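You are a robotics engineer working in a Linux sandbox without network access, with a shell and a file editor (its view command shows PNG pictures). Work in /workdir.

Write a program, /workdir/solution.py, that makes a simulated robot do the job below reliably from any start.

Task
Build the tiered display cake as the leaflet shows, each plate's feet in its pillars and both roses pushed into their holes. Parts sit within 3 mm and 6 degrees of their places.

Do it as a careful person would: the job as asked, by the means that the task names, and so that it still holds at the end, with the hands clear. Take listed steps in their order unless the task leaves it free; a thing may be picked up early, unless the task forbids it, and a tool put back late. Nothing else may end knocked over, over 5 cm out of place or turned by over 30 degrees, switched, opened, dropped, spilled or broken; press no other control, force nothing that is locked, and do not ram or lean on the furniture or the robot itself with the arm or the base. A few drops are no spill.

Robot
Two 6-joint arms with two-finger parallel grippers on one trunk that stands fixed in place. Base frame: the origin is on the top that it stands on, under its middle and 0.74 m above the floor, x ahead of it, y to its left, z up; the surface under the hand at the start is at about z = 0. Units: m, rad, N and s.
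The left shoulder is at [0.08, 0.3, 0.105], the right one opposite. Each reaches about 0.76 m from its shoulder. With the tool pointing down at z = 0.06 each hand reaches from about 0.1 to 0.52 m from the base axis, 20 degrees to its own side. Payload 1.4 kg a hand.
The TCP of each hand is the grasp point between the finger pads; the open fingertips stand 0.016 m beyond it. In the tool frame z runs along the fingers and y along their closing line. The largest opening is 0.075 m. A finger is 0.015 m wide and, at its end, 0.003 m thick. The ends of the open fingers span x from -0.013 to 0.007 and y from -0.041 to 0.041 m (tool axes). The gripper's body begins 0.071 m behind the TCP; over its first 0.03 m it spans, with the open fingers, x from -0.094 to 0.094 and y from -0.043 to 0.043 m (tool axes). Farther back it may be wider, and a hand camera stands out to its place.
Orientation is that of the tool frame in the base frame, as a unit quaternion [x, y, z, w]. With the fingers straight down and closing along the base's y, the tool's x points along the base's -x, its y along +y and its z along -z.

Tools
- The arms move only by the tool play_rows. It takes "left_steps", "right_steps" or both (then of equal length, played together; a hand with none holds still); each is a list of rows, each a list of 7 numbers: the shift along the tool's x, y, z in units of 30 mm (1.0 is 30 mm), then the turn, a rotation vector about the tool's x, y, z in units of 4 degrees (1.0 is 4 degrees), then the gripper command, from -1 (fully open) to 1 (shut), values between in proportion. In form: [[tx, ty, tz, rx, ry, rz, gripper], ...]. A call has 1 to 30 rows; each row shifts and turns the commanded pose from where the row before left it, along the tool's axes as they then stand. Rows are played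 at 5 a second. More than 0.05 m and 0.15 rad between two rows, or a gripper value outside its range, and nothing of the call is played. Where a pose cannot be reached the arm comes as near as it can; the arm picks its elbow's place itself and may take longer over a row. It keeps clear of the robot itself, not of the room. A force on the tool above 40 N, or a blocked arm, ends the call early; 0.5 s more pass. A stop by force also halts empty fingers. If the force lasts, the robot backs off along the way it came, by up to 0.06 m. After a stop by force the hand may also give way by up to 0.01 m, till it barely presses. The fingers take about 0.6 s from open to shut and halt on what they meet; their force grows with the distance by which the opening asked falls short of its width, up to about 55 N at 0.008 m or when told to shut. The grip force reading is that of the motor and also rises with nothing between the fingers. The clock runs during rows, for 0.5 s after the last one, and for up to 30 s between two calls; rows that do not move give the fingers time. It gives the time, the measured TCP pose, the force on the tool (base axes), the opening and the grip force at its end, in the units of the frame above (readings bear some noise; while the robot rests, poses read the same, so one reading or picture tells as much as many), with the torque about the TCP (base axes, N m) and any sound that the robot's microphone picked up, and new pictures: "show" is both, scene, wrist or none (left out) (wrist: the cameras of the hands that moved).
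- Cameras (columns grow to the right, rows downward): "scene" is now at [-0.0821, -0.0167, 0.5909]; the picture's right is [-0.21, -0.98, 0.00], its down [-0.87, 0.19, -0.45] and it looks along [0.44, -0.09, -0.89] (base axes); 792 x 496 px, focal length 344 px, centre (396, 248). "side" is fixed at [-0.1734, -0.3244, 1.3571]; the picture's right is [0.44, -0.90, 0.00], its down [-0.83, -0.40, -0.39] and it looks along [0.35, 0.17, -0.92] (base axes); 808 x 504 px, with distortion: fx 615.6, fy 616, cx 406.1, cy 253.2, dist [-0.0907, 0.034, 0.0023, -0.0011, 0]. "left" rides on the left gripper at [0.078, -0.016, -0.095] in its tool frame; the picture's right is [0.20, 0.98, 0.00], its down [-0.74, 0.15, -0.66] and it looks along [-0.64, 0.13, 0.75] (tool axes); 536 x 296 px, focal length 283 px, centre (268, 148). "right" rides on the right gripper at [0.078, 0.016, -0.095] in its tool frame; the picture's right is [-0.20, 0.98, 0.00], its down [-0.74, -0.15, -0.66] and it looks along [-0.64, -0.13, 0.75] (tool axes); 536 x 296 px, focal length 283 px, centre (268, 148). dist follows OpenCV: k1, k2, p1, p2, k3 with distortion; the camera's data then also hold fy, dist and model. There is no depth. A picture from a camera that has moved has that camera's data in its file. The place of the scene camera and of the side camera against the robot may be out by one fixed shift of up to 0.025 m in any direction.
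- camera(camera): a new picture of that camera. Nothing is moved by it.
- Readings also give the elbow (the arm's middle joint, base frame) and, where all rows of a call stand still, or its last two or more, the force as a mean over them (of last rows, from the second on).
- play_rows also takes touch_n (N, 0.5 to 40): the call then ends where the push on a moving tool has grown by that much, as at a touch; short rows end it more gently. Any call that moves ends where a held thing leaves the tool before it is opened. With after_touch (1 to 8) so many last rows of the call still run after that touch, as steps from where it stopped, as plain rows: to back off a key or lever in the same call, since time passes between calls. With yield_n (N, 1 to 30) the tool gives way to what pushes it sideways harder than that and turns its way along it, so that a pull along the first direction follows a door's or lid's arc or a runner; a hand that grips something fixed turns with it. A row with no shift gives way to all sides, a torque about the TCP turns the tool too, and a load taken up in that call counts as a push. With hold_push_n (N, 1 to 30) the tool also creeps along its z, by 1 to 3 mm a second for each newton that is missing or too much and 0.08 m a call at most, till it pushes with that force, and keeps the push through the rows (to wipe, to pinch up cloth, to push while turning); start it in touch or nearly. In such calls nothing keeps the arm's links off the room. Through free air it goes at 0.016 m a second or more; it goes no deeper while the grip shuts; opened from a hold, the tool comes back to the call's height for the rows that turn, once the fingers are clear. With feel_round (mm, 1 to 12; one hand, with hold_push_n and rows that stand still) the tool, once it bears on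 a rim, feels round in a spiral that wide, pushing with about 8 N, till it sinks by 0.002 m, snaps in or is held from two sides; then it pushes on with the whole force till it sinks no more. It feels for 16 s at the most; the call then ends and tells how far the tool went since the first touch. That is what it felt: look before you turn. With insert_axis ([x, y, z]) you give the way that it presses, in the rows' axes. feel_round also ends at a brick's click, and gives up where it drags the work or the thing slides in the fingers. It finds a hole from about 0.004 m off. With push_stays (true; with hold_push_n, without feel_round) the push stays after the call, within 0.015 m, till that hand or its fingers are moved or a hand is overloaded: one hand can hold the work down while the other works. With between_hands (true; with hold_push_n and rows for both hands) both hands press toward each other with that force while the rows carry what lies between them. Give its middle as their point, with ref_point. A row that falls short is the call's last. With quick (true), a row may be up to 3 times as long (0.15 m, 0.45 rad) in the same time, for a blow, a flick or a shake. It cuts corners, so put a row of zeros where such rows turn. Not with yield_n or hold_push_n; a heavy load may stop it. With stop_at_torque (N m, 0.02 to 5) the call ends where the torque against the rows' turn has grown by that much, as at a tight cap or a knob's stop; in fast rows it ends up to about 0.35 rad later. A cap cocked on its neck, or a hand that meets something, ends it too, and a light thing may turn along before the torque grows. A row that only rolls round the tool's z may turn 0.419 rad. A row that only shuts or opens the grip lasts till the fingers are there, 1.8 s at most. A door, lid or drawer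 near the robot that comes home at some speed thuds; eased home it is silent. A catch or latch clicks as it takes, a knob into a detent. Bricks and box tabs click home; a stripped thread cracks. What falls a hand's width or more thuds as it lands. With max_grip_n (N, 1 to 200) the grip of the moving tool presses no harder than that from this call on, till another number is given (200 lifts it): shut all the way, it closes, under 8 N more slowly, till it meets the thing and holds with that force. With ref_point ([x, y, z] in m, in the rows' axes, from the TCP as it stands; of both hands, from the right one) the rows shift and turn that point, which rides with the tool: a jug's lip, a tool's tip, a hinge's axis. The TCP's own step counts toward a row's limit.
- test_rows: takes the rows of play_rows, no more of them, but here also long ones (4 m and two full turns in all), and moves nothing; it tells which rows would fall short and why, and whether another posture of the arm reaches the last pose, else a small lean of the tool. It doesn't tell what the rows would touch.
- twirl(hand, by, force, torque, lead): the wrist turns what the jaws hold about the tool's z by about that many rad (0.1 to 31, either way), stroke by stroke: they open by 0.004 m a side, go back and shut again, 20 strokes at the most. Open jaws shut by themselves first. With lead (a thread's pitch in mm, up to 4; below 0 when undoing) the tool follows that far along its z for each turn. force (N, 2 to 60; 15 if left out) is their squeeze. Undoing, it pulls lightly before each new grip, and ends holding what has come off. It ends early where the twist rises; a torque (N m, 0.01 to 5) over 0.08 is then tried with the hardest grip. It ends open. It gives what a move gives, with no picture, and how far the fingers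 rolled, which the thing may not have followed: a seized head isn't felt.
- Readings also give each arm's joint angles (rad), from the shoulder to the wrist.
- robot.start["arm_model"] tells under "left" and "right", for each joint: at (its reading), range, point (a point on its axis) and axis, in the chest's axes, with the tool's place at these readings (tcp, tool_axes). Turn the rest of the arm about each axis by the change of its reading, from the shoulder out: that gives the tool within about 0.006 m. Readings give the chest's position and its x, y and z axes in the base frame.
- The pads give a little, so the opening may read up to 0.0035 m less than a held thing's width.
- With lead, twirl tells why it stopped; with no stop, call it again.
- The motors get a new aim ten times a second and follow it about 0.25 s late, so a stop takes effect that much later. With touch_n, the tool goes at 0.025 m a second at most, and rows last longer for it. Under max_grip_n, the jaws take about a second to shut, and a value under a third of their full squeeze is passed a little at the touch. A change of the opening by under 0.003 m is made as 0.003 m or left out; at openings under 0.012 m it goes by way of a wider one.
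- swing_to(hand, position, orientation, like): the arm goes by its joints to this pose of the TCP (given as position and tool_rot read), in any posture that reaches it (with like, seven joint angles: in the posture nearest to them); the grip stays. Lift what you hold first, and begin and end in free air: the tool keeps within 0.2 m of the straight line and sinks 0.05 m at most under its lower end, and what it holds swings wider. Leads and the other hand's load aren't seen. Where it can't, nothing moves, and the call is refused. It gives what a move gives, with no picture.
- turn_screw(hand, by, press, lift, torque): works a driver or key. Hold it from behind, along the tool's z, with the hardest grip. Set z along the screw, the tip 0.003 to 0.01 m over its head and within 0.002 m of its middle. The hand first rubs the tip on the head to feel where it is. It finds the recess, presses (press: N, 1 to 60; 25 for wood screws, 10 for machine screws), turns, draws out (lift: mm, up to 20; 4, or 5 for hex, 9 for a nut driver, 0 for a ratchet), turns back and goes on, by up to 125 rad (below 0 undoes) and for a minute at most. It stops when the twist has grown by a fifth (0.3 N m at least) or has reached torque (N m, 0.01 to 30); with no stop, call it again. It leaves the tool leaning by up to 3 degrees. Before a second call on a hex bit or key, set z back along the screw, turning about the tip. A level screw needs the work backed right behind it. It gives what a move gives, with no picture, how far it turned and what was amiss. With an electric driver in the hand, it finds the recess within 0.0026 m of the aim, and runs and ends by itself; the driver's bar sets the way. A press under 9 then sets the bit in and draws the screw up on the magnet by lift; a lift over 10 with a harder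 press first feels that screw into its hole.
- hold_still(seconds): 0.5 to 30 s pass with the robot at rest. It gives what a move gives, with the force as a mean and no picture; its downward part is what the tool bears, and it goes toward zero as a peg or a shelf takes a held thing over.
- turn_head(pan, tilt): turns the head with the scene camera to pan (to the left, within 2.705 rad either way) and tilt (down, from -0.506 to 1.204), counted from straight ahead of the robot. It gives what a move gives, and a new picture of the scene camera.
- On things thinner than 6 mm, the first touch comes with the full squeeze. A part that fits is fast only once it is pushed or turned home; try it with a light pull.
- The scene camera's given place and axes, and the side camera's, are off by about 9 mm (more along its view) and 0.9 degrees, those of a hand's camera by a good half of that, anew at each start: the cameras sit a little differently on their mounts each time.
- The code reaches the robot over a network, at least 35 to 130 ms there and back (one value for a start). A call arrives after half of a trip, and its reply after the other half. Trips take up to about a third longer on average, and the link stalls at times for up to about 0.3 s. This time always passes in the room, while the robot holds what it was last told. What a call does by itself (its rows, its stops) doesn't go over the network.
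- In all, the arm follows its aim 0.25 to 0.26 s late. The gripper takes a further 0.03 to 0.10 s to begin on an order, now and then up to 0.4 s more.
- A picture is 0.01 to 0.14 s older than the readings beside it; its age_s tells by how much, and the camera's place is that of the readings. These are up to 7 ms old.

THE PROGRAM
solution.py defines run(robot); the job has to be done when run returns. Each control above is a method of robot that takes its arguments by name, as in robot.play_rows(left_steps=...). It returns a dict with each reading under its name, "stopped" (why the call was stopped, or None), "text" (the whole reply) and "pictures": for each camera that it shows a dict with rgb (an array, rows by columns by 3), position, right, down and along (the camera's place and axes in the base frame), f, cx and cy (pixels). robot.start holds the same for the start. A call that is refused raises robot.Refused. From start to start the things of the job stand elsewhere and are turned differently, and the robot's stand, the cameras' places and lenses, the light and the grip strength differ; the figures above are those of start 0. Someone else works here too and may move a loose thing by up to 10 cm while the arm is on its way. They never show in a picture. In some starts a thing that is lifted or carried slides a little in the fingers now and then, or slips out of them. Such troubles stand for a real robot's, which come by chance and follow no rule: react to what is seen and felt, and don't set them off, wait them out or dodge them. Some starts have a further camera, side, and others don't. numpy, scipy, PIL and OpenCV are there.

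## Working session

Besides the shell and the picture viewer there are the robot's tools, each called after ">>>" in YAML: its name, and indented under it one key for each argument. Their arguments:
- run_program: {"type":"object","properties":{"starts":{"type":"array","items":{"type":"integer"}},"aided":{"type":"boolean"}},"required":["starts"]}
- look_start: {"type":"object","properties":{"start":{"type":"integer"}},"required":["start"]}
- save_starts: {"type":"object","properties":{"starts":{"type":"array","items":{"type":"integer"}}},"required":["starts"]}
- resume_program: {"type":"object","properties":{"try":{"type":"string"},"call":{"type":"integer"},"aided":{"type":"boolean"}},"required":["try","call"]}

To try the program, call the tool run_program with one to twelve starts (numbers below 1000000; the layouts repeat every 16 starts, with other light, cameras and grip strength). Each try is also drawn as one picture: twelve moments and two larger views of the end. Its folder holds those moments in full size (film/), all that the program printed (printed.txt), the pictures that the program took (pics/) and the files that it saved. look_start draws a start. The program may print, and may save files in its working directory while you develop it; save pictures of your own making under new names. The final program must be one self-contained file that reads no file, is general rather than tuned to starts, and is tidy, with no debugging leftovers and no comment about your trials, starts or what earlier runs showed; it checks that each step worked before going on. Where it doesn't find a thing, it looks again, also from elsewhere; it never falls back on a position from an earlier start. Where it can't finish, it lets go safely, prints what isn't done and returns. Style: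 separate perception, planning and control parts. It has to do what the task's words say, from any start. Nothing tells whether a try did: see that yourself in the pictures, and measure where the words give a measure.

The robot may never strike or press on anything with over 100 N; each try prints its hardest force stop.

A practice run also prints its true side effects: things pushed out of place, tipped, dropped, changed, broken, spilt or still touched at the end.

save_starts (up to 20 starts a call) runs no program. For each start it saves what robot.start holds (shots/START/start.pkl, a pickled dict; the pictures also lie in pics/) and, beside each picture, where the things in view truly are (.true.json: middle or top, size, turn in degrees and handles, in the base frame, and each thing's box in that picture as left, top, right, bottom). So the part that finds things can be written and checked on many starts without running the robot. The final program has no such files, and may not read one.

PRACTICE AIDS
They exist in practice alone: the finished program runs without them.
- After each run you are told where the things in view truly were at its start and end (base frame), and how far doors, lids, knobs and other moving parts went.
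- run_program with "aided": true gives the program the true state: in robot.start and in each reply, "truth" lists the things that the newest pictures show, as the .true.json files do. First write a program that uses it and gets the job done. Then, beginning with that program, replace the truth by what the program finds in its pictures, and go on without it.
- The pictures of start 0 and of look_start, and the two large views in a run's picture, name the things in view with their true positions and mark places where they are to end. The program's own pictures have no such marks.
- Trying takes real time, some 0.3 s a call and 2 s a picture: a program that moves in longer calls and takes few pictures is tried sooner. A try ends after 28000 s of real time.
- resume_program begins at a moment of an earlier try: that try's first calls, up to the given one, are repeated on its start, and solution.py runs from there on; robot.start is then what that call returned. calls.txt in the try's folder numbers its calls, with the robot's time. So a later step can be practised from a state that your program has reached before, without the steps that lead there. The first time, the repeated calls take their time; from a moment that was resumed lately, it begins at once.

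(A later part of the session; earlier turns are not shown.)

```bash
cd /workdir && cat src/c_view.py
```

```text
# ======================================================================================
# Perception
# ======================================================================================

def ramp(x, low, high):
    return np.clip((x - low) / (high - low), 0, 1)


class Bulk:
    """The robot's own body as something that blocks the view."""

    def __init__(self, postures):
        """postures: an (ArmModel, joints, finger opening) for each arm."""
        self.centres = np.concatenate([arm.spheres(q, width)[arm.round] for arm, q, width in postures])
        self.radii = np.concatenate([arm.radii[arm.round] for arm, _, _ in postures])
        self.hands = [(inverse(arm.tool(q)), arm.hand_solids(width)) for arm, q, width in postures]

    def hides(self, eye, points):
        rays, towards = unit(points - eye), self.centres - eye
        along = rays @ towards.T
        hidden = (((towards ** 2).sum(1) - along ** 2 < self.radii ** 2) & (along > 1.5 * self.radii)
                  & (along < norm(points - eye)[:, None])).any(1)
        for back, solids in self.hands:
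            speed = np.einsum("spk,nk->nsp", solids[..., :3], (points - eye) @ back[:3, :3].T) + 1e-12
            crossing = (solids[..., 3] - solids[..., :3] @ apply(back, eye[None])[0]) / speed
            enter, leave = np.where(speed < 0, crossing, 0).max(2), np.where(speed > 0, crossing, 1).min(2)
            hidden |= (enter < leave).any(1)
        return hidden


class View:
    """One picture, the camera that took it, and how like each material its pixels are."""

    def __init__(self, picture, frame, bulk, balance=(0.0, 0.0)):
        self.rgb, self.frame, self.bulk, self.balance = picture["rgb"], frame, bulk, balance
        self.focal = picture["f"]
        self.middle = np.array([picture["cx"], picture["cy"]]) - 0.5
        self.size = np.array(self.rgb.shape[1::-1])
        self.slack = 0.02 * MM

    def placed(self, frame, slack=0.02 * MM):
        """The same picture from a corrected camera pose; slack is how far it may still misplace things."""
        view = copy(self)
        view.frame, view.slack = frame, slack
        return view

    def doubted(self, slack=1 * MM):
        return self.placed(self.frame, slack)

    @property
    def eye(self):
        return self.frame[:3, 3]

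    def project(self, points):
        local = (points - self.eye) @ self.frame[:3, :3]
        return self.focal * local[..., :2] / np.maximum(local[..., 2:], 1e-3) + self.middle

    def rays(self, pixels):
        flat = (np.asarray(pixels, float) - self.middle) / self.focal
        return unit(np.concatenate([flat, np.ones_like(flat[..., :1])], -1)) @ self.frame[:3, :3].T

    def on_level(self, pixels, height):
        rays = self.rays(pixels)
        return self.eye + rays * (height - self.eye[2]) / np.minimum(rays[..., 2:], -1e-3)

    def pixel_size(self, point):
        return max((point - self.eye) @ self.frame[:3, 2], 0.02) / self.focal

    def shows(self, points, things=(), border=4):
        """Which points are in the picture and hidden by neither the robot nor the things."""
        pixels = self.project(points)
        seen = ((pixels > border) & (pixels < self.size - 1 - border)).all(1) & ~self.bulk.hides(self.eye, points)
        rays, distance = unit(points - self.eye), norm(points - self.eye)
        for thing in things:
            near = seen & (norm(np.cross(thing.centre - self.eye, rays)) < thing.shape.reach)
            if near.any():
                seen[near] = thing.cast(self.eye, rays[near])[0] > distance[near] - 1 * MM
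        return seen

    @cached_property
    def colour(self):
        return cv2.GaussianBlur(self.rgb.astype(np.float32), (0, 0), 0.7)

    @cached_property
    def hue(self):
        """Tint (green to red, the same in light and shade) and warmth (blue to yellow)."""
        red, green, blue = np.log(self.colour + 4).transpose(2, 0, 1)
        return red - 1.5 * green + 0.5 * blue - self.balance[0], green - blue - self.balance[1]

    def table_balance(self):
        """This camera's colour cast, judged by the table top, which fills most of a view."""
        tint, warmth = self.hue
        table = (warmth < 0.42) & (self.colour[..., 1] > 50)
        table &= tint < np.percentile(tint[table], 20) + 0.07
        return float(np.median(tint[table])) + 0.22, float(np.median(warmth[table])) - 0.26

    @cached_property
    def contrast(self):
        """Brightness and two colour differences, weighted so that colour edges count too."""
        return cv2.transform(self.colour, np.array([[0.33, 0.34, 0.33], [2.0, -3.0, 1.0], [0.4, 0.4, -0.8]]))

    @cached_property
    def likeness(self):
        tint, warmth = self.hue
        light = self.colour.max(2)
        around = cv2.blur(cv2.dilate(light, np.ones((21, 21), np.uint8)), (9, 9))
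        maps = np.zeros((VAGUE,) + light.shape, np.float32)
        pale = ramp(tint, -0.15, -0.07) * ramp(tint, 0.26, 0.14) * ramp(warmth, 0.56, 0.4) * ramp(light, 35, 75)
        maps[PALE] = np.maximum(pale, ramp(self.colour.min(2), 175, 205))
        maps[[GOLD, RIM]] = ramp(warmth, 0.33, 0.52) * ramp(tint, 0.25, 0.1) * ramp(light, 25, 55)
        maps[[RIBBON, PETAL]] = ramp(tint, 0.15, 0.38) * ramp(warmth - 0.5 * tint, 0.4, 0.2)
        maps[DARK] = ramp(light / (around + 1), 0.8, 0.5)
        maps[WOOD] = ramp(warmth, 0.35, 0.5) * ramp(tint, 0.0, 0.08)
        maps[LEAF] = (1 - maps[PETAL]) * (1 - maps[WHITE])
        maps[SHADE] = 0.7
        return maps

    def like(self, materials, pixels):
        column, row = np.moveaxis(np.clip(np.rint(pixels).astype(int), 0, self.size - 1), -1, 0)
        return self.likeness[materials, row, column]


class Outline:
    """The edges that a thing should show in a view."""

    def __init__(self, thing, view, others=(), spacing=3.0):
        size = view.pixel_size(thing.centre)
        points, across, before, beyond = thing.shape.edges(thing.local(view.eye), spacing * size)
        points, across = apply(thing.frame, points), across @ thing.frame[:3, :3].T
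        seen = view.shows(points, others)
        self.view, self.share = view, seen.sum() / max(len(seen), 1)
        self.points, self.before, self.beyond = points[seen], before[seen], beyond[seen]
        self.pixels = view.project(self.points)
        self.stands_out = np.ones(len(self.points))
        rays, pale = unit(self.points - view.eye), np.isin(self.before, PALE)
        for other in others:
            ahead = pale & (norm(np.cross(other.centre - view.eye, rays)) < other.shape.reach)
            if ahead.any():
                self.stands_out[ahead] *= ~np.isin(other.cast(view.eye, rays[ahead])[1], PALE)
        self.normals = unit(across[seen] @ view.frame[:3, :2])

    def agreement(self, pixels, step=1.6):
        """How well the colours on both sides suit each edge, were it at these pixels."""
        aside, before, beyond = step * self.normals[:, None], self.before[:, None], self.beyond[:, None]
        outside = self.view.like(np.where(beyond == OPEN, before, beyond), pixels + aside)
        return self.view.like(before, pixels - aside) * np.where(beyond == OPEN, 1 - 0.7 * outside * self.stands_out[:, None], outside)

    def best_shift(self, reach, stride=2):
        """The shift in the picture at which the colours agree best, and how well they do."""
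        steps = stride * np.arange(-(reach // stride), reach // stride + 1)
        shifts = np.c_[tuple(grid(steps, steps))]
        scores = self.agreement(self.pixels[:, None] + shifts, max(1.6, stride)).mean(0)
        best = np.argmax(scores - 0.02 * (norm(shifts) / reach) ** 2)
        return shifts[best], scores[best]

    def measure(self, reach):
        """For each edge, how far along its normal the picture has it, and how plainly."""
        offsets = np.arange(-reach - 1, reach + 1.01, 0.5)
        pixels = self.pixels[:, None] + offsets[:, None] * self.normals[:, None]
        along = (self.normals[:, ::-1] * [1, -1])[:, None]
        colours = sum(cv2.remap(self.view.contrast, (pixels + side * along).astype(np.float32), None,
                                cv2.INTER_CUBIC, borderMode=cv2.BORDER_REPLICATE) for side in (-0.7, 0.7)) / 2
        slope = norm(np.gradient(colours, 0.5, axis=1))
        left, middle, right = slope[:, :-2], slope[:, 1:-1], slope[:, 2:]
        plain = middle ** 2 / (middle ** 2 + 7.0 ** 2) * (0.1 + 0.9 * self.agreement(pixels[:, 1:-1]))
        plain *= (middle >= left) & (middle > right)
        pick = np.arange(len(plain)), np.argmax(
            plain * middle ** 0.25 * np.exp(-0.5 * (offsets[1:-1] / reach) ** 2), 1)
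        fine = np.clip((right - left)[pick] / (2 * (2 * middle - left - right)[pick] + 1e-6), -1, 1)
        return offsets[1:-1][pick[1]] + 0.5 * fine, plain[pick]


def near(frame, metres, radians, axes=np.eye(3)):
    """A belief that a pose is about this one, give or take so much along and about the axes."""
    spread = np.r_[np.broadcast_to(metres, 3), np.broadcast_to(radians, 3)]
    return lambda other: (gap(frame, other).reshape(2, 3) @ axes).ravel() / spread


def slide(thing, view, reach, others=(), normal=UP):
    """The thing moved within a plane, by up to reach, to where its colours agree best."""
    outline = Outline(thing, view, others, spacing=5)
    if len(outline.points) < 8:
        return replace(thing, score=0.0)
    pixels = max(int(reach / view.pixel_size(thing.centre)), 2)
    moved, score = outline.best_shift(pixels, max(pixels // 12, 1 + (pixels > 4)))
    ray = view.rays(view.project(thing.centre) + moved)
    centre = view.eye + ray * ((thing.centre - view.eye) @ normal) / (ray @ normal)
    return replace(thing, frame=shift(centre - thing.centre) @ thing.frame, score=score)


def fit(thing, views, belief, others=(), reaches=(6, 4, 2.5, 2)):
    """Refines a thing's pose until its edges lie on those in the views.

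    belief gives the scaled errors of a pose by what was known before. Each view may have faults: a shift,
    a widened outline and a wrong scale. The result's score tells how plainly the views show the thing there.
    """
    frame, faults = thing.frame, np.zeros((len(views), 4))
    firmness = 1 / np.ravel([[view.slack / view.pixel_size(thing.centre)] * 2 + [0.1, 0.1 * MM / thing.shape.reach]
                             for view in views])
    for reach in reaches:
        rows, misses, plainness = [np.zeros((0, 6 + faults.size))], [[]], [[]]
        for n, view in enumerate(views):
            outline = Outline(replace(thing, frame=frame), view, others)
            if not len(outline.points):
                continue
            by_faults = np.zeros((len(outline.points),) + faults.shape)
            by_faults[:, n] = np.c_[outline.normals, outline.beyond == OPEN,
                                    ((outline.pixels - outline.pixels.mean(0)) * outline.normals).sum(1)]
            outline.pixels = outline.pixels + (by_faults[:, n] @ faults[n])[:, None] * outline.normals
            local = (outline.points - view.eye) @ view.frame[:3, :3]
            slope = np.c_[outline.normals, -(outline.normals * local[:, :2]).sum(1) / local[:, 2]]
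            slope = view.focal * slope / local[:, 2:] @ view.frame[:3, :3].T
            rows.append(np.c_[slope, np.cross(outline.points - frame[:3, 3], slope), by_faults.reshape(len(slope), -1)])
            miss, plain = outline.measure(reach)
            misses.append(miss)
            plainness.append(plain)
        rows, misses, plainness = (np.concatenate(x) for x in (rows, misses, plainness))
        if len(rows) < 12:
            return replace(thing, score=0.0)
        doubt = belief(frame)
        doubt_rows = np.array([belief(nudge(frame, d)) - doubt for d in 1e-5 * np.eye(6)]).T / 1e-5
        known = np.diag(np.r_[np.ones(6), firmness ** 2])
        known[:6, :6] += doubt_rows.T @ doubt_rows
        pull = -np.r_[doubt_rows.T @ doubt, firmness ** 2 * faults.ravel()]
        left = misses
        for scale in reach * np.array([0.7, 0.4, 0.3]):
            weights = plainness / (1 + (left / scale) ** 2) / 0.7 ** 2
            information = rows.T @ (weights[:, None] * rows) + known
            step = np.linalg.solve(information, rows.T @ (weights * misses) + pull)
            left = misses - rows @ step
        frame, faults = nudge(frame, step[:6]), faults + step[6:].reshape(faults.shape)
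    return replace(thing, frame=frame, score=float(np.mean(plainness * np.exp(-0.5 * (left / 1.2) ** 2))),
                   covariance=np.linalg.inv(information)[:6, :6])
```

```bash
cd /workdir && cat src/d_find.py src/e_calibrate.py src/f_space.py
```

```text
# The stretch of table (x, y) on which things are looked for.
AREA = np.array([[-0.06, -0.68], [0.62, 0.6]])


def best(things):
    return max(things, key=lambda thing: thing.score, default=None)


def area_spots(spacing):
    return np.c_[tuple(grid(*(np.arange(low, high, spacing) for low, high in AREA.T), [0.0]))]


def find_fixture(shape, view, yaws, height=0.0, lean=0.0, others=(), unsure=0.001):
    """Searches the whole table for a large thing that stands at a known height."""
    base = pose(turn(1, lean), UP * height)
    mark = apply(base, (shape.middle if lean else UP * shape.top)[None])
    spots = area_spots(0.05)
    spots = spots[view.shows(spots + mark, others) & (view.like(shape.material, view.project(spots + mark)) > 0.5)]
    guesses = [slide(Thing(shape, pose(turn(2, yaw), spot) @ base), view, 0.035, others)
               for spot in spots for yaw in yaws]
    guesses.sort(key=lambda thing: -thing.score)
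    return best(fit(guess, [view], near(guess.frame, [0.02, 0.02, unsure], [unsure, unsure, 0.2]), others, (10, 7, 4, 2.5, 2))
                for guess in guesses[:4])


def resting_poses(shape, spot):
    """The ways in which a small part can rest with its middle over a spot."""
    for tilt in np.array((0, 54, 84, 180) if shape is ROSE else (0, 90, 180)) * DEG:
        radius, height = (shape.profile - shape.middle[1:]).T
        lift = (radius * np.sin(tilt) - height * np.cos(tilt)).max()
        for azimuth in np.arange(0, 360, 30 if shape is ROSE else 15) * DEG if 0 < tilt < 3 else [0.0]:
            yield axis_frame(ring(np.sin(tilt), np.cos(tilt), azimuth), spot + UP * lift) @ shift(-shape.middle)


def resting_belief(thing, height=3 * MM):
    """A belief that a part keeps its tilt and height, which gives way to plain evidence."""
    def belief(frame):
        moved = Thing(thing.shape, frame).centre - thing.centre
        turned = gap(thing.frame, frame)[3:]
        firm = np.r_[moved[2] / height, turned[:2] / (1.5 * DEG)]
        return np.r_[moved[:2] / 0.01, turned[2] / 0.3, 2 * np.arcsinh(firm / 2)]
    return belief


def part_name(thing, view):
    if thing.shape is not ROSE:
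        return "tall pillar" if thing.shape is TALL else "short pillar"
    column, row = np.rint(view.project(thing.at(UP * 0.012))).astype(int)
    half = int(0.016 / view.pixel_size(thing.centre))
    patch = np.s_[max(row - half, 0):row + half, max(column - half, 0):column + half]
    weights = view.likeness[PETAL][patch] * view.colour[patch][..., 0] + 1e-6
    return "red rose" if np.average(view.hue[0][patch], weights=weights) > 1.15 else "pink rose"


def find_parts(view, fixtures, support, farthest=1.0):
    """The pillars and roses that a view shows. support gives the height of what lies under a spot."""
    step = 2
    pixels = np.stack(np.meshgrid(*(np.arange(0, n, step) for n in view.size)), -1)
    ground = view.on_level(pixels, 0.012)
    inside = ((ground[..., :2] > AREA[0]) & (ground[..., :2] < AREA[1])).all(-1) & (norm(ground - view.eye) < farthest)
    found = []
    for material, shapes in ((PETAL, [ROSE]), (WHITE, [TALL, SHORT])):
        mask = inside & (view.likeness[material, ::step, ::step] > 0.6)
        blocked = np.zeros_like(mask)
        blocked[mask] = ~view.shows(view.on_level(pixels[mask], -0.001), fixtures + found)
        mask &= ~ndimage.binary_dilation(blocked, iterations=2)
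        for _ in range(16):
            thickness = ndimage.distance_transform_edt(mask) * step * norm(ground - view.eye) / view.focal
            seed = np.unravel_index(np.argmax(ndimage.gaussian_filter(thickness, 1)), mask.shape)
            if thickness[seed] < 4 * MM:
                break
            around = mask & (norm(ground - ground[seed]) < 0.03)
            part = explain_patch([view], pixels[around].mean(0), shapes, fixtures + found, support(ground[seed]))
            mask &= norm(ground - ground[seed]) > 0.01
            if part.score > 0.42 and all(norm(part.centre - other.centre) > 0.014 for other in found):
                found.append(part)
                covered = np.zeros_like(mask)
                covered[mask] = part.cast(view.eye, view.rays(pixels[mask]))[1] != OPEN
                mask &= ~ndimage.binary_dilation(covered, iterations=2)
    return found


def explain_patch(views, pixel, shapes, others, level):
    """The part and pose that best account for a patch of the first view, and suit the other views."""
    guesses = []
    for shape in shapes:
        for frame in resting_poses(shape, UP * level):
            guess = Thing(shape, frame)
            guess = guess.moved(shift(views[0].on_level(pixel, guess.centre[2]) - guess.centre))
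            guess = slide(guess, views[0], 0.018, others)
            guess.score += sum(slide(guess, view, 2.5 * MM, others).score for view in views[1:])
            guesses.append(guess)
    guesses.sort(key=lambda thing: -thing.score)
    fits = [fit(guess, views, resting_belief(guess), others, (4, 2.5, 1.5)) for guess in guesses[:5]]
    return best(replace(part, score=part.score * min(1.0, 0.3 + Outline(part, views[0], others).share),
                        name=part_name(part, views[0])) for part in fits)


def find_fingertips(views, model, width):
    """The pixels of both fingertips: the ends of what is dark in all of a hand's pictures."""
    zoom, camera = 4, views[0].placed(model.mount)
    light = np.mean([view.colour[..., 1] for view in views], 0)
    around = cv2.blur(cv2.morphologyEx(light, cv2.MORPH_CLOSE, np.ones((45, 45), np.uint8)), (9, 9))
    dark = cv2.resize(light / around, None, fx=zoom, fy=zoom) < 0.56
    pixels = (np.stack(np.meshgrid(*map(np.arange, dark.shape[::-1])), -1) + 0.5) / zoom - 0.5
    expected = camera.project(model.fingertips(width))
    across = unit(expected[0] - expected[1])
    upward, tips = np.array([across[1], -across[0]]), []
    for guess in expected:
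        labels, count = ndimage.label(dark & (norm(pixels - guess) < 50))
        if not count:
            return None
        finger = pixels[labels == 1 + np.argmax(np.bincount(labels.ravel())[1:])]
        height = finger @ upward
        tips.append(finger[height > height.max() - 2].mean(0) + upward)
    return np.array(tips)


class Calibration:
    """Finds each arm's joint offsets and camera mount from its pictures of the tiers, which stand level."""

    SPREAD = np.r_[[8 * MM] * 3, [1 * DEG] * 3, DEG * np.array([1, 1, 1, 3, 2, 2]), [5 * MM] * 3, [0.6 * DEG] * 3, [0.4] * 3]

    def __init__(self, models):
        self.models, self.mounts = models, [model.mount for model in models]
        self.first_guesses, self.marks = {}, {}
        self.sightings = {model: [] for model in models}
        self.tips = {}
        self.values = np.zeros(len(models) * len(self.SPREAD))

    def mark(self, tier):
        self.first_guesses[tier.shape] = self.marks[tier.shape] = tier
        self.values = np.r_[self.values, 0, 0, 0]

    def add(self, model, motors, view, tier):
        to_camera = np.kron(np.eye(2), view.frame[:3, :3].T)
        covariance = to_camera @ tier.covariance @ to_camera.T + np.diag(np.repeat([0.4 * MM, 0.1 * DEG], 3) ** 2)
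        self.sightings[model].append(
            (motors, tier.shape, inverse(view.frame) @ tier.frame, np.linalg.inv(np.linalg.cholesky(covariance))))

    def errors(self, values):
        """Applies the values to the models, and tells how badly they then explain what was seen."""
        of_arms, of_marks = np.split(values, [len(self.models) * len(self.SPREAD)])
        for tier, (x, y, yaw) in zip(self.first_guesses.values(), 0.03 * of_marks.reshape(-1, 3)):
            self.marks[tier.shape] = replace(tier, frame=nudge(tier.frame, np.r_[x, y, 0, 0, 0, yaw]))
        errors = []
        for model, mount, x in zip(self.models, self.mounts, of_arms.reshape(len(self.models), -1) * self.SPREAD):
            model.base, model.mount = nudge(model.nominal_base, x[:6]), nudge(mount, x[12:18])
            model.offsets, model.softness = x[6:12], 1 + x[18:]
            if self.sightings[model]:
                motors, shapes, seen, scale = map(np.array, zip(*self.sightings[model]))
                cameras = model.tool(model.true_joints(motors)) @ model.mount
                expected = inverse(cameras) @ np.array([self.marks[shape].frame for shape in shapes])
                errors += list(np.einsum("nij,nj->ni", scale, gap(seen, expected)))
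            if model in self.tips:
                view, width, pixels = self.tips[model]
                errors += list((view.placed(model.mount).project(model.fingertips(width)) - pixels) / 0.7)
        return np.r_[values, 3 * np.arcsinh(np.concatenate(errors) / 3)]

    def solve(self):
        self.values = least_squares(self.errors, self.values, ftol=1e-3).x
        return float(np.sqrt(np.mean(self.errors(self.values)[len(self.values):] ** 2)))


# ======================================================================================
# Planning
# ======================================================================================

WIDEST = 0.075
POLE = [Thing(drum(50, 0, 75), shift([0.0, 0.0, 0.0])), Thing(drum(30, 0, 600), shift([-0.02, 0.0, 0.0])),
        Thing(drum(70, 0, 600), shift([-0.085, 0.0, 0.0])), Thing(drum(110, 500, 700), shift([-0.06, 0.0, 0.0]))]
ARM_FEET = [Thing(Board((100, 220, 80), VAGUE), shift([0.05, y, 0.0])) for y in (0.3, -0.3)]


class Space:
    """All that one arm, with a given opening and load, has to keep clear of."""

    # The gap wanted at close work by the base, upper arm, forearm, wrist, hand, fingers and load.
    WANTED = MM * np.array([1, 15, 15, 15, 12, 5, 5])
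    FARTHEST = 0.68

    def __init__(self, model, things, other_arm, width=WIDEST, load=None, floor=0.0):
        self.model, self.things, self.other_arm = model, list(things) + POLE + ARM_FEET, other_arm
        self.width, self.load, self.floor = width, load, floor
        self.radii, self.group = model.radii, model.group
        if load:
            self.radii = np.r_[self.radii, load.shape.spheres[1]]
            self.group = np.r_[self.group, np.full(len(load.shape.spheres[1]), 6)]

    def spheres(self, q):
        centres = self.model.spheres(q, self.width)
        if not self.load:
            return centres
        return np.concatenate([centres, apply(self.model.tool(q), self.load.at(self.load.shape.spheres[0]))], -2)

    def gaps(self, q):
        """For each posture, the gap between each sphere of the arm and what is nearest to it."""
        centres = self.spheres(np.atleast_2d(q))
        floor = np.where(self.group > 1, self.floor, 0) - 3.5 * MM * (self.group == 5)
        gaps = np.minimum(centres[..., 2] - floor, self.FARTHEST - centres[..., 0])
        for thing in self.things:
            close = ((centres - thing.centre) ** 2).sum(-1) < (thing.shape.reach + self.radii + 0.03) ** 2
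            close &= self.group > (thing in ARM_FEET)
            if close.any():
                gaps[close] = np.minimum(gaps[close], thing.shape.distance(thing.local(centres[close])))
        own = self.group < 2
        for which, others, radii in [(self.group > 2, centres[:, own], self.radii[own]),
                                     *([(self.group > 0, *self.other_arm)] if self.other_arm else [])]:
            gaps[:, which] = np.minimum(gaps[:, which], (distances(centres[:, which], others) - radii).min(-1))
        return np.where(self.group > 0, gaps - self.radii, 1.0)

    def crowded(self, q):
        """Whether the other arm would be in the way of work in this posture."""
        return (distances(self.spheres(q), self.other_arm[0]) - self.other_arm[1] - self.radii[:, None]).min() < 0.06

    def room(self, q, wanted=None):
        """For each posture, the tightest gap as a share of the gap wanted; below 0 if out of reach."""
        q = np.atleast_2d(q)
        wanted = self.WANTED[self.group] if wanted is None else wanted
        room = np.full(len(q), -9.0)
        usable = np.flatnonzero(self.model.slack(q) > 0.03)
        for first in range(0, len(usable), 200):
            some = usable[first:first + 200]
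            room[some] = (self.gaps(q[some]) / wanted).min(1)
        return room

    def route(self, start, goal, margin=0.022):
        """Corners of a way through joint space that stays clear, or None (RRT-connect)."""
        ends = np.array([start, goal])
        end_gaps, end_centres = self.gaps(ends), self.spheres(ends)

        def free(a, b):
            q = np.linspace(a, b, 2 + int(np.abs(b - a).max() / 0.035))
            eased = end_gaps[:, None] - 2 * MM + 0.1 * norm(self.spheres(q) - end_centres[:, None])
            return (self.gaps(q) >= np.minimum(eased.min(0), margin)).all()

        if free(start, goal):
            return [goal]
        random, trees = np.random.default_rng(0), [[[start]], [[goal]]]
        for attempt in range(1500):
            grown, other = trees[attempt % 2], trees[1 - attempt % 2]
            target = np.clip(start + random.random() * (goal - start) + random.normal(0, 0.3 + attempt / 500, 6),
                             self.model.LOW + [0.1, 0.1, 0.6, 0.1, 0.1, 0.1], self.model.HIGH - 0.1)
            branch = min(grown, key=lambda way: norm(way[-1] - target))
            corner = branch[-1] + (target - branch[-1]) * min(1.0, random.uniform(0.1, 0.7) / norm(target - branch[-1]))
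            if not free(branch[-1], corner):
                continue
            grown.append(branch + [corner])
            rest = min(other, key=lambda way: norm(way[-1] - corner))
            if free(corner, rest[-1]):
                way = (grown[-1] + rest[::-1])[::1 if attempt % 2 == 0 else -1]
                corners, at = [], 0
                while at < len(way) - 1:
                    at = next(n for n in range(len(way) - 1, at, -1) if n == at + 1 or free(way[at], way[n]))
                    corners.append(way[at])
                return corners
        return None


def distances(a, b):
    """Distances between all points of a and all points of b."""
    squares = (a ** 2).sum(-1)[..., None] + (b ** 2).sum(-1)[..., None, :] - 2 * a @ np.swapaxes(b, -1, -2)
    return np.sqrt(np.maximum(squares, 0))


def effort(q, start):
    return norm((q - start) * [1, 1, 1, 0.6, 0.6, 0.4])


def viewpoints(space, target, ranges, elevations, margin=0.025):
    """Postures in which the hand's camera has the target ahead of the fingers, and its poses there."""
    azimuth, elevation, distance, roll = grid(np.arange(0, 360, 20) * DEG, np.array(elevations) * DEG, ranges,
                                              np.arange(0, 360, 30) * DEG)
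    outward = ring(np.cos(elevation), np.sin(elevation), azimuth)
    cameras = axis_frame(-outward, target + distance[:, None] * outward) @ pose(turn(2, roll) @ turn(0, -9 * DEG))
    q = space.model.solve(cameras @ inverse(space.model.mount))
    good = (space.room(q, margin) > 1) & (space.model.slack(q) > 0.08)
    return q[good], cameras[good]


def varied(postures, count, start):
    """Some postures that differ as much as they can, in an order that keeps the ways short."""
    chosen = [postures[np.argmin(effort(postures, start))]]
    while len(chosen) < min(count, len(postures)):
        chosen.append(postures[np.argmax(effort(postures[:, None], np.array(chosen)).min(1))])
    while chosen:
        start = chosen.pop(int(np.argmin(effort(np.array(chosen), start))))
        yield start
```

```bash
cd /workdir && cat src/g_plan.py src/h_control.py src/i_scene.py
```

```text
@dataclass(frozen=True, eq=False)
class Hold:
    """A way to hold a part, at any azimuth round its axis."""
    tool: np.ndarray    # the tool's pose in the part's frame
    back: np.ndarray    # the way by which the open hand leaves, in tool axes
    dislike: float = 0.0
    can_seat: bool = True


def grip_width(shape):
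    return 4 * MM if shape in STANDS else 2 * shape.radius


def axis_holds(height, pad, leans, dislike=0.0, can_seat=True):
    """Holds across a small part's axis. At lean 0 the fingers point down along it."""
    return [Hold(pose(turn(1, np.pi - lean * DEG), UP * height) @ shift(-MM * np.array(pad)), -0.035 * UP, dislike, can_seat)
            for lean in leans]


def rim_holds(shape):
    """Holds on a plate's rim, with the fingers as far in as the cake allows."""
    holds = []
    for bearing, flip, pitch in zip(*grid(DEG * np.array([-60, -45, -30, 0, 30, 60, 75, 90]), [1, -1], [0, 3 * DEG])):
        inward = np.array([np.sin(bearing), 0, np.cos(bearing)])
        centres = np.arange(0.03, 0.1, 0.2 * MM)[:, None] * inward
        clear = (distances(centres[:, ::2], ArmModel.FINGER[:, :2]) - ArmModel.FINGER[:, 2]).min(1) > shape.profile[3, 0] + 2 * MM
        plate = pose(turn(0, -flip * pitch)) @ pose(turn(0, -flip * np.pi / 2), centres[clear][0]) @ shift(-2 * MM * UP)
        holds.append(Hold(inverse(plate), -0.028 * inward, 20 * pitch + 1.5 * (-0.6 < bearing < 1.1)))
    return holds


def holds_for(shape):
    if shape in STANDS:
        return rim_holds(shape)
    leans = np.arange(-170, 181, 10)
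    if shape is ROSE:
        return axis_holds(11 * MM, (-1, 0, 4), leans)
    depth, across = 17.5 - shape.radius / MM, leans[np.abs(np.sin(leans * DEG)) > 0.7]
    return (axis_holds(shape.top - 5 * MM, (0, 0, max(7, depth)), leans)
            + axis_holds((shape.top - 4 * MM) / 2, (-2, 0, depth), across, 0.5)
            + axis_holds(2 * MM, (-1, 0, depth), across, 1.5, can_seat=False))


@dataclass
class Move:
    """A planned pose of a hand, reached along a straight line from a posture a little way off."""
    cost: float
    hand: str
    tool: np.ndarray
    away: np.ndarray
    opening: float = WIDEST
    offer: np.ndarray = None    # in a handover, the pose of the hand that gives

    def before(self, share=1.0):
        return shift(share * self.away) @ self.tool


def cheapest(moves):
    return min((move for move in moves if move and move.cost < 1e3), key=lambda move: move.cost, default=None)


def cramp(room):
    """A cost for having only this share of the gap that is wanted."""
    return np.where(room > -0.2, 6 * (1 - np.minimum(room, 1)) ** 2, np.inf)


def stretch(model, q):
    slack = model.slack(q)
    return np.where(slack > 0.04, 2 * ramp(slack, 0.2, 0.04), np.inf)


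def strain(space, tools, away, shares=(0.0, 0.35, 1.0)):
    """A cost for working at each tool pose and on the line away from it: 0 if roomy, infinite if impossible."""
    q = np.array([space.model.solve(shift(share * away) @ tools) for share in shares])
    cost = stretch(space.model, q).max(0)
    room = np.ones(cost.shape)
    for postures in q:
        hopeful = np.isfinite(cost + cramp(room))
        room[hopeful] = np.minimum(room[hopeful], space.room(postures[hopeful]))
    return cost + cramp(room)


STIFFNESS = np.array([80.0, 80.0, 80.0, 10.0, 10.0, 10.0])


def yielding(model, q, point, force):
    """How far the soft joints give way when the tool exerts a force at a point."""
    return model.torques(q, point, force) / STIFFNESS


def other_hand(hand):
    return HANDS[1 - HANDS.index(hand)]


class Delivery:
    """Works out how a part gets to its seat: which hand takes it how, and whether it changes hands."""

    HANDOVER = 4.0

    def __init__(self, shape, seat, space_for):
        """space_for(hand, width, load, ignored) gives what a hand has to keep clear of."""
        self.shape, self.seat, self.space_for = shape, seat, space_for
        self.is_tier, self.width, self.holds = shape in STANDS, grip_width(shape), holds_for(shape)
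        self.symmetries = pose(turn(2, np.arange(0, 360, 90 if self.is_tier else 10) * DEG))
        azimuths = pose(turn(2, np.arange(0, 360, 2 if self.is_tier else 10) * DEG))
        self.grasps = np.array([azimuths @ hold.tool for hold in self.holds])
        self.backs = np.array([[hold.back] * len(azimuths) for hold in self.holds])
        self.dislikes = np.array([[hold.dislike] for hold in self.holds])
        self.direct = {}
        for hand in HANDS:
            cost = self.seating_costs(hand, seat @ self.grasps)
            cost[[not hold.can_seat for hold in self.holds]] = np.inf
            self.direct[hand] = np.tile(cost.reshape(len(cost), len(self.symmetries), -1).min(1), len(self.symmetries))

    def seating_costs(self, hand, tools):
        space = self.space_for(hand, self.width + 8 * MM)
        cost = strain(space, tools, 0.035 * UP)
        if self.shape is ROSE:
            q = np.nan_to_num(space.model.solve(tools))
            pushing = yielding(space.model, q, self.seat[:3, 3], -20 * UP)
            cost += 10 * norm(pushing) + 3 * ramp(space.model.slack(q + pushing), 0.05, -0.05)
        return cost

    def prospects(self, hand, surcharge=0.0):
        """For each grasp by a hand, what the rest of the way to the seat would cost."""
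        passed_on = min(self.direct[other_hand(hand)].min(), self.HANDOVER + self.direct[hand].min())
        return self.dislikes + np.minimum(self.direct[hand], passed_on + self.HANDOVER + surcharge)

    def seating(self, hand, load):
        """The best way round to bring the part, held as it is, down into its seat."""
        tools = self.seat @ self.symmetries @ inverse(load.frame)
        cost = self.seating_costs(hand, tools)
        return cheapest([Move(cost.min(), hand, tools[cost.argmin()], 0.035 * UP, self.width + 8 * MM)])

    def onward(self, hand, load):
        """The next move for a part in a hand: into the seat, or over to the other hand."""
        direct = self.seating(hand, load)
        if direct and direct.cost < self.HANDOVER + 2 + self.direct[other_hand(hand)].min():
            return direct
        return cheapest([direct, self.handover(hand, load)])

    def picking(self, part):
        """The best grasp on the part where it lies, with the rest of its way in mind."""
        frame = part.frame if self.is_tier else axis_frame(part.axis, part.frame[:3, 3])
        tools, options = frame @ self.grasps, []
        if self.is_tier:
            away, slant = (tools[..., :3, :3] @ self.backs[..., None])[..., 0], np.zeros(tools.shape[:2])
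        else:
            away, down, askew = 0.04 * unit(UP - tools[..., :3, 2]), -tools[..., 2, 2], np.abs(tools[..., 2, 1])
            slant = np.where((down > 0.2) & (askew < 0.36), 5 * askew + 1 - down, np.inf)
        for hand in HANDS:
            for spare, penalty in ((16 * MM, 0.0), (7 * MM, 1.5)):
                cost, sound = slant + penalty, np.isfinite(slant)
                cost[sound] += strain(self.space_for(hand, self.width + spare, ignored=[part]), tools[sound], away[sound])
                total = cost + self.prospects(hand)
                options += [(total[h, a], cost[h, a], hand, h, a, spare) for h, a in enumerate(total.argmin(1))]
        chosen = None
        for hoped, cost, hand, h, a, spare in sorted(options)[:12]:
            if hoped > (chosen.cost - 1 if chosen else 1e3):
                break
            onward = self.onward(hand, Thing(self.shape, inverse(self.grasps[h, a])))
            if onward:
                cost += onward.cost + self.holds[h].dislike
                chosen = cheapest([chosen, Move(cost, hand, tools[h, a], away[h, a], self.width + spare)])
        return chosen

    def second_grasps(self, giver, taker, load, opening, count=40):
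        """The grasps that best leave room for the hand that already holds the part, and their costs."""
        hand_parts = giver.group > 3
        radii, wanted = giver.radii[hand_parts], np.where(giver.group[hand_parts] == 5, 2.5 * MM, 10 * MM)

        def spheres(model, width):
            return np.concatenate([model.links[-1][:, :3], model.finger_centres(width)])

        tools = (load.frame @ self.grasps).reshape(-1, 4, 4)
        cost = self.prospects(HANDS[taker.side < 0], 3.0).ravel() + 3 * ramp(tools[:, 2, 2], -0.3, 0.5)
        hopeful = np.argsort(cost + np.random.default_rng(0).random(len(cost)))[:900]
        tools, backs, room = tools[hopeful], self.backs.reshape(-1, 3)[hopeful], np.ones(len(hopeful))
        for given, taken, share in ((self.width, opening, 0), (opening, self.width, 0), (self.width, opening, 0.4)):
            apart = distances(apply(tools @ shift(share * backs), spheres(taker, taken)), spheres(giver, given))
            room = np.minimum(room, ((apart - radii - radii[:, None]) / (wanted + wanted[:, None])).min((1, 2)))
        cost = cost[hopeful] + cramp(room)
        best_ones = np.argsort(cost + np.random.default_rng(1).random(len(cost)))[:count]
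        return tools[best_ones], backs[best_ones], cost[best_ones]

    def handover(self, hand, load):
        """Where a hand best offers the part, and how the other hand takes it there."""
        opening = self.width + 14 * MM
        giving, taking = self.space_for(hand, self.width, load), self.space_for(other_hand(hand), opening)
        grasps, backs, grasp_costs = self.second_grasps(giving.model, taking.model, load, opening)
        random, count = np.random.default_rng(0), 12000
        places = random.uniform([0.17, -0.3, 0.1], [0.45, 0.2, 0.33], (count, 3))
        turns = turn(2, random.uniform(-np.pi, np.pi, count)) if self.is_tier else Rotation.random(count, random).as_matrix()
        offers = pose(turns, places) @ inverse(load.frame)
        over_cake = ramp(norm((places - self.seat[:3, 3])[:, :2]), 0.17 + self.shape.radius, 0.1)
        cost = stretch(giving.model, giving.model.solve(offers)) + 5 * (places[:, 2] - 0.1) + 1.5 * over_cake
        offers, cost = offers[np.isfinite(cost)], cost[np.isfinite(cost)]
        cost = cost[:, None] + grasp_costs + stretch(taking.model, taking.model.solve(offers[:, None] @ grasps))
        o, g = np.unravel_index(np.argsort(cost, axis=None)[:min(600, np.isfinite(cost).sum())], cost.shape)
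        offers, tools, cost = offers[o], offers[o] @ grasps[g], cost[o, g]
        away = (tools[:, :3, :3] @ backs[g, :, None])[..., 0]
        cost += strain(taking, tools, away, (0, 1.3)) + strain(giving, offers, offers[:, :3, :3] @ leaving(load), (0, 1.3))
        moves = []
        for n in np.argsort(cost)[:min(30, np.isfinite(cost).sum())]:
            a, b = (space.model.spheres(space.model.solve(tool[n]), opening) for space, tool in ((giving, offers), (taking, tools)))
            radii, arm_parts = giving.model.radii, giving.model.group < 4
            apart = (distances(a, b) - radii - radii[:, None])[arm_parts | arm_parts[:, None]].min()
            moves.append(Move(cost[n] + cramp(apart / 0.02 - 0.7), other_hand(hand), tools[n], away[n], opening, offers[n]))
        return cheapest(moves)


def leaving(load):
    """The way, in tool axes, by which an opened hand gets clear of what it held."""
    return -0.028 * unit(load.frame[:3, 3] * [1, 0, 1]) if load.shape in STANDS else -0.035 * UP


# ======================================================================================
# Control
# ======================================================================================

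class Setback(Exception):
    """A step did not go as planned; the job looks again and tries anew."""


class Arm:
    """Moves one arm through rows, and corrects the lag of its soft joints by the readings."""

    FRICTION = DEG * np.array([0.2, 0.45, 0.35, 0.4, 0.5, 0.4])
    WAIST_PLAY = np.array([0.002, 0, 0, 0, 0, 0])

    def __init__(self, rig, hand):
        self.rig, self.hand, self.model = rig, hand, ArmModel(hand)
        self.first_picture = rig.robot.start["pictures"][hand]
        self.model.mount = inverse(self.read_pose) @ picture_frame(self.first_picture)
        self.motors = self.command = self.read_motors()
        self.heading, self.lag = np.zeros(6), np.zeros(6)
        self.opening = self.width
        self.load = None

    def read(self, name):
        return np.array(self.rig.reading[f"{self.hand}_{name}"])

    @property
    def read_pose(self):
        return pose(Rotation.from_quat(self.read("tool_rot")).as_matrix(), self.read("position"))

    def read_motors(self):
        q = self.model.solve(self.read_pose, nominal=True)
        return q if np.isfinite(q).all() else self.model.joints(self.read("joint angles"))

    def follow(self):
        """Takes in a new reading. No weight loads the waist, so it trails its motor by the gears' play."""
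        motors = self.read_motors()
        self.lag, self.motors = np.clip(self.lag + self.motors - motors, -self.WAIST_PLAY, self.WAIST_PLAY), motors

    @property
    def q(self):
        return self.model.true_joints(self.motors + self.lag)

    @property
    def aim(self):
        return self.command + self.model.offsets

    @property
    def tool(self):
        return self.model.tool(self.q)

    @property
    def width(self):
        return float(self.read("width"))

    @property
    def held(self):
        return self.load.moved(self.tool)

    def anchor(self):
        """Makes the robot's commanded pose and this arm's idea of it one and the same."""
        self.command = self.motors
        try:
            self.rig.take(self.rig.robot.swing_to(
                hand=self.hand, position=self.read("position").tolist(), orientation=self.read("tool_rot").tolist(),
                like=self.read("joint angles").tolist()))
        except self.rig.robot.Refused:
            pass

    def play(self, corners, pace=0.01, rest=0, **options):
        """Goes through the joint corners at up to pace metres a row, and then rests for some rows."""
        aims = [self.aim]
        for corner in corners:
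            steps = gap(*(self.model.tool(np.linspace(aims[-1], corner, 21))[part] for part in (np.s_[:-1], np.s_[1:])))
            length = 20 * max(norm(steps[:, :3]).max(), norm(steps[:, 3:]).max() / 4)
            change = corner - aims[-1]
            self.heading = np.where(np.abs(change) > 1e-4, np.sign(change), self.heading)
            aims += list(np.linspace(aims[-1], corner, 2 + int(length / pace))[1:])
        aims += [aims[-1]] * rest
        tools = self.model.tool(aims - self.model.offsets, nominal=True)
        steps = gap(np.eye(4), inverse(tools[:-1]) @ tools[1:]) / np.repeat([0.03, 4 * DEG], 3)
        rows = np.c_[steps, np.full(len(steps), np.clip(1 - 2 * self.opening / WIDEST, -1, 1))].round(9)
        for first in range(0, len(rows), 30):
            self.rig.take(self.rig.robot.play_rows(**{f"{self.hand}_steps": rows[first:first + 30].tolist()}, **options))
            stopped = self.rig.reading["stopped"] or ("out of reach" in self.rig.reading["text"] and "out of reach")
            if stopped:
                self.anchor()
                raise Setback(f"the {self.hand} arm was stopped: {stopped}")
        self.command = aims[-1] - self.model.offsets

    def travel(self, space, goal, pace=0.03):
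        corners = space.route(self.q, goal) or space.route(self.q, goal, margin=0.008)
        if not corners:
            raise Setback(f"the {self.hand} arm has no clear way")
        eased = []
        for start, end in zip([self.aim] + corners, corners):
            share = min(0.3, 0.03 / max(np.abs(end - start).max(), 1e-6))
            eased += [start + k * (end - start) for k in (share, 1 - 2 * share, 1 - 0.5 * share, 1)]
        self.play(eased, pace, rest=1)

    def glide(self, goal, pace=0.008, **options):
        """Moves the tool along a straight line, keeping the lead that the command has on it."""
        start = self.tool
        way = gap(start, goal)
        count = 1 + int(max(norm(way[:3]), norm(way[3:]) / 4) / pace)
        q = self.model.solve(np.array([nudge(start, way * n / count) for n in range(1, count + 1)]))
        if not (self.model.slack(q) > -0.02).all():
            raise Setback(f"a straight move of the {self.hand} arm leaves its reach")
        self.play(q + self.aim - self.q, 1.2 * pace, **options)

    def settle(self, goal, tolerance=0.4 * MM, point=np.zeros(3)):
        """Corrects the command until the tool, and above all a point on it, rests at the goal."""
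        q = self.model.solve(goal)
        for _ in range(5):
            miss = gap(self.tool @ shift(point), goal @ shift(point))
            if not tolerance < max(norm(miss[:3]), norm(miss[3:]) / 20) < 0.02:
                break
            change = np.where(np.abs(q - self.q) > 0.03 * DEG, q - self.q, 0)
            self.play([self.aim + change - self.heading * self.FRICTION * (change * self.heading < 0)], rest=1)

    def reach(self, goal, pace=0.008, **settling):
        self.glide(goal, pace)
        self.settle(goal, **settling)

    def open(self, width=WIDEST):
        self.opening, self.load = width, None
        if abs(self.width - width) > 2 * MM:
            self.play([], rest=2, max_grip_n=200)

    def grip(self, force):
        self.opening = 0.0
        self.play([], rest=4, max_grip_n=force)
        return self.width

    def feel(self):
        self.play([], rest=3)
        return self.read("mean force")


def picture_frame(picture):
    axes = np.c_[picture["right"], picture["down"], picture["along"]]
    return pose(Rotation.from_matrix(axes).as_matrix(), picture["position"])


class Rig:
    """The robot: its two arms and its cameras."""

    def __init__(self, robot):
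        self.robot, self.reading = robot, robot.start
        self.left, self.right = self.arms = [Arm(self, hand) for hand in HANDS]
        self.balances = {name: View(robot.start["pictures"][name], None, None).table_balance()
                         for name in HANDS + ("scene",)}

    def take(self, reading):
        self.reading = reading
        for arm in self.arms:
            arm.follow()

    def arm(self, hand):
        return self.arms[HANDS.index(hand)]

    def other(self, arm):
        return self.right if arm is self.left else self.left

    def look(self, arm=None):
        """A new view from an arm's camera, or from the head's."""
        name = arm.hand if arm else "scene"
        picture = self.robot.camera(camera=name)["pictures"][name]
        frame = arm.tool @ arm.model.mount if arm else picture_frame(picture)
        return View(picture, frame, Bulk([(a.model, a.q, a.width) for a in self.arms]), self.balances[name])


# ======================================================================================
# The job
# ======================================================================================

class Bench:
    """Keeps track of what is where, by looking with the cameras."""

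    def __init__(self, rig):
        self.rig = rig
        self.calibration = Calibration([arm.model for arm in rig.arms])
        self.tiers = {}
        self.furniture = {}
        self.loose, self.seated = [], []
        self.floor = 0.1

    @property
    def fixtures(self):
        return list(self.tiers.values()) + list(self.furniture.values()) + self.seated

    @property
    def things(self):
        return self.fixtures + self.loose

    def besides(self, *ignored):
        return [thing for thing in self.things if thing not in ignored]

    @staticmethod
    def bulk_of(arm):
        space = Space(arm.model, [], None, arm.width, arm.load)
        return space.spheres(arm.q), space.radii

    def space(self, arm, ignored=(), alone=False, **changes):
        settings = dict(width=arm.width, load=arm.load, floor=self.floor) | changes
        return Space(arm.model, self.besides(*ignored), None if alone else self.bulk_of(self.rig.other(arm)), **settings)

    def go(self, arm, q, ignored=()):
        other = self.rig.other(arm)
        if not other.load and Space(arm.model, [], self.bulk_of(other), arm.width, arm.load).crowded(q):
            self.park(other)
        heavy = arm.load and arm.load.shape in STANDS
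        arm.travel(self.space(arm, ignored), q, 0.012 if heavy else 0.03)

    def park(self, arm):
        side = arm.model.side
        q = arm.model.solve(pose(turn(2, 0.3 * side) @ turn(1, 135 * DEG), [0.25, 0.38 * side, 0.27]), nominal=True)
        if effort(arm.q, q) > 0.05:
            self.go(arm, q)

    def overview(self):
        """Finds the bottom tier, the leaflet and the rack in a picture from the head."""
        view = self.rig.look()
        seen = find_fixture(BOTTOM, view, np.arange(-45, 45, 15) * DEG, unsure=0.012)
        if not seen or seen.score < 0.5:
            raise Setback("the bottom tier is not in sight")
        cake = self.tiers.setdefault(BOTTOM, replace(seen, frame=levelled(seen.frame, 0.0), name="bottom tier"))
        view.frame = cake.frame @ inverse(seen.frame) @ view.frame
        for shape, yaws, lean in ((LEAFLET, range(-30, 31, 6), LEAFLET_LEAN), (RACK, range(-90, 90, 10), 0)):
            found = find_fixture(shape, view, np.array(yaws) * DEG, lean=lean, others=[cake])
            if found and found.score > 0.4:
                self.furniture[shape] = found
        return view

    def survey(self, arm, shape, count, ranges):
        """Calibrates an arm by pictures of a tier from many sides."""
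        calibration, views, good = self.calibration, [], 0
        postures, _ = viewpoints(self.space(arm), self.tiers[shape].at(UP * shape.top), ranges, (25, 40, 55, 70, 85), 0.04)
        for q in varied(postures[arm.model.slack(postures) > 0.15], count, arm.q):
            self.go(arm, q)
            views.append(self.rig.look(arm))
            others = self.besides(self.tiers[shape])
            guess = slide(self.tiers[shape], views[-1], 0.06 if len(calibration.sightings[arm.model]) < 3 else 0.02, others)
            seen = fit(guess, views[-1:], near(guess.frame, 0.02, 0.06), others, (12, 8, 5, 3, 2))
            if seen.score > 0.55:
                calibration.add(arm.model, arm.motors + arm.lag, views[-1], seen)
                tips = find_fingertips(views, arm.model, arm.width) if len(views) > 4 else None
                if tips is not None:
                    calibration.tips[arm.model] = views[-1], arm.width, tips
                misfit, good = calibration.solve(), good + 1
                self.tiers.update(calibration.marks)
            note("cal", arm.hand, guess.score, seen.score, good and misfit, view=views[-1], things=[seen])  #D
        if good < count / 2 or misfit > 2.5:
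            raise Setback(f"the {arm.hand} camera's pictures of the {self.tiers[shape].name} do not agree")

    def calibrate(self):
        self.calibration.mark(self.tiers[BOTTOM])
        for arm in self.rig.arms:
            self.park(self.rig.other(arm))
            self.survey(arm, BOTTOM, 10, (0.2, 0.26, 0.32))
        self.find_tiers()
        note("calibrated", self.calibration.values, list(self.tiers.values()))  #D

    def support(self, spot):
        """The height of what a part would lie on at a spot."""
        rack = self.furniture.get(RACK)
        return RACK.top if rack and RACK.distance(rack.local(spot) * [1, 1, 0] + RACK.middle) < -8 * MM else 0.0

    def watch(self, arm, target, ranges, elevations, sights=None, dislike=None, ignored=()):
        """Takes a picture of a target from the handiest place that has a clear sight of it."""
        sights = target[None] if sights is None else sights
        other = self.rig.other(arm)
        postures, cameras = viewpoints(self.space(arm, alone=not other.load), target, ranges, elevations)
        cost = 0.3 * effort(postures, arm.q) + 4 * norm(cameras[:, :3, 3] - target)
        cost += dislike(unit(cameras[:, :3, 3] - target)) if dislike else 0
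        choices = []
        for n in np.argsort(cost)[:150]:
            bodies = [(arm.model, postures[n], arm.width)] + [(other.model, other.q, other.width)] * bool(other.load)
            view = View(arm.first_picture, cameras[n], Bulk(bodies))
            choices.append((cost[n] + 4 * (1 - view.shows(sights, self.besides(*ignored)).mean()), n))
            if choices[-1][0] == cost[n]:
                break
        if not choices:
            raise Setback(f"the {arm.hand} camera cannot get a sight of the place")
        self.go(arm, postures[min(choices)[1]])
        return self.rig.look(arm)

    def take_stock(self, view, farthest):
        """Replaces what is known of the loose parts by what a view shows of them."""
        found = find_parts(view, self.fixtures, self.support, farthest)
        note("stock", found, view=view, things=found, others=self.fixtures)  #D

        def outdated(part):
            in_sight = Outline(part, view, self.fixtures).share > 0.9 and norm(part.centre - view.eye) < farthest - 0.03
            return in_sight or any(norm(part.centre - new.centre) < 0.03 and (new.shape is ROSE) == (part.shape is ROSE)
                                   for new in found)
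        self.loose = [part for part in self.loose if not outdated(part)] + found
        return found

    def find_tiers(self):
        arm, cake = self.rig.right, self.tiers[BOTTOM]
        view = self.watch(arm, cake.centre + [0.06, -0.25, 0.03], (0.3, 0.34), (60, 75, 85), dislike=lambda d: -3 * d[:, 2])
        for shape, name in ((MIDDLE, "middle tier"), (TOP, "top tier")):
            tier = find_fixture(shape, view, np.arange(-45, 45, 15) * DEG if shape is MIDDLE else [0.0], STAND_HEIGHT, others=self.fixtures)
            note("tier", tier, view=view, things=[tier])  #D
            self.tiers[shape] = replace(tier, name=name, frame=levelled(tier.frame, STAND_HEIGHT))
            self.calibration.mark(self.tiers[shape])
        for shape in STANDS:
            self.survey(arm, shape, 3, (0.18, 0.23))
        for shape, stand in STANDS.items():
            self.furniture[stand] = Thing(stand, self.tiers[shape].frame)
```

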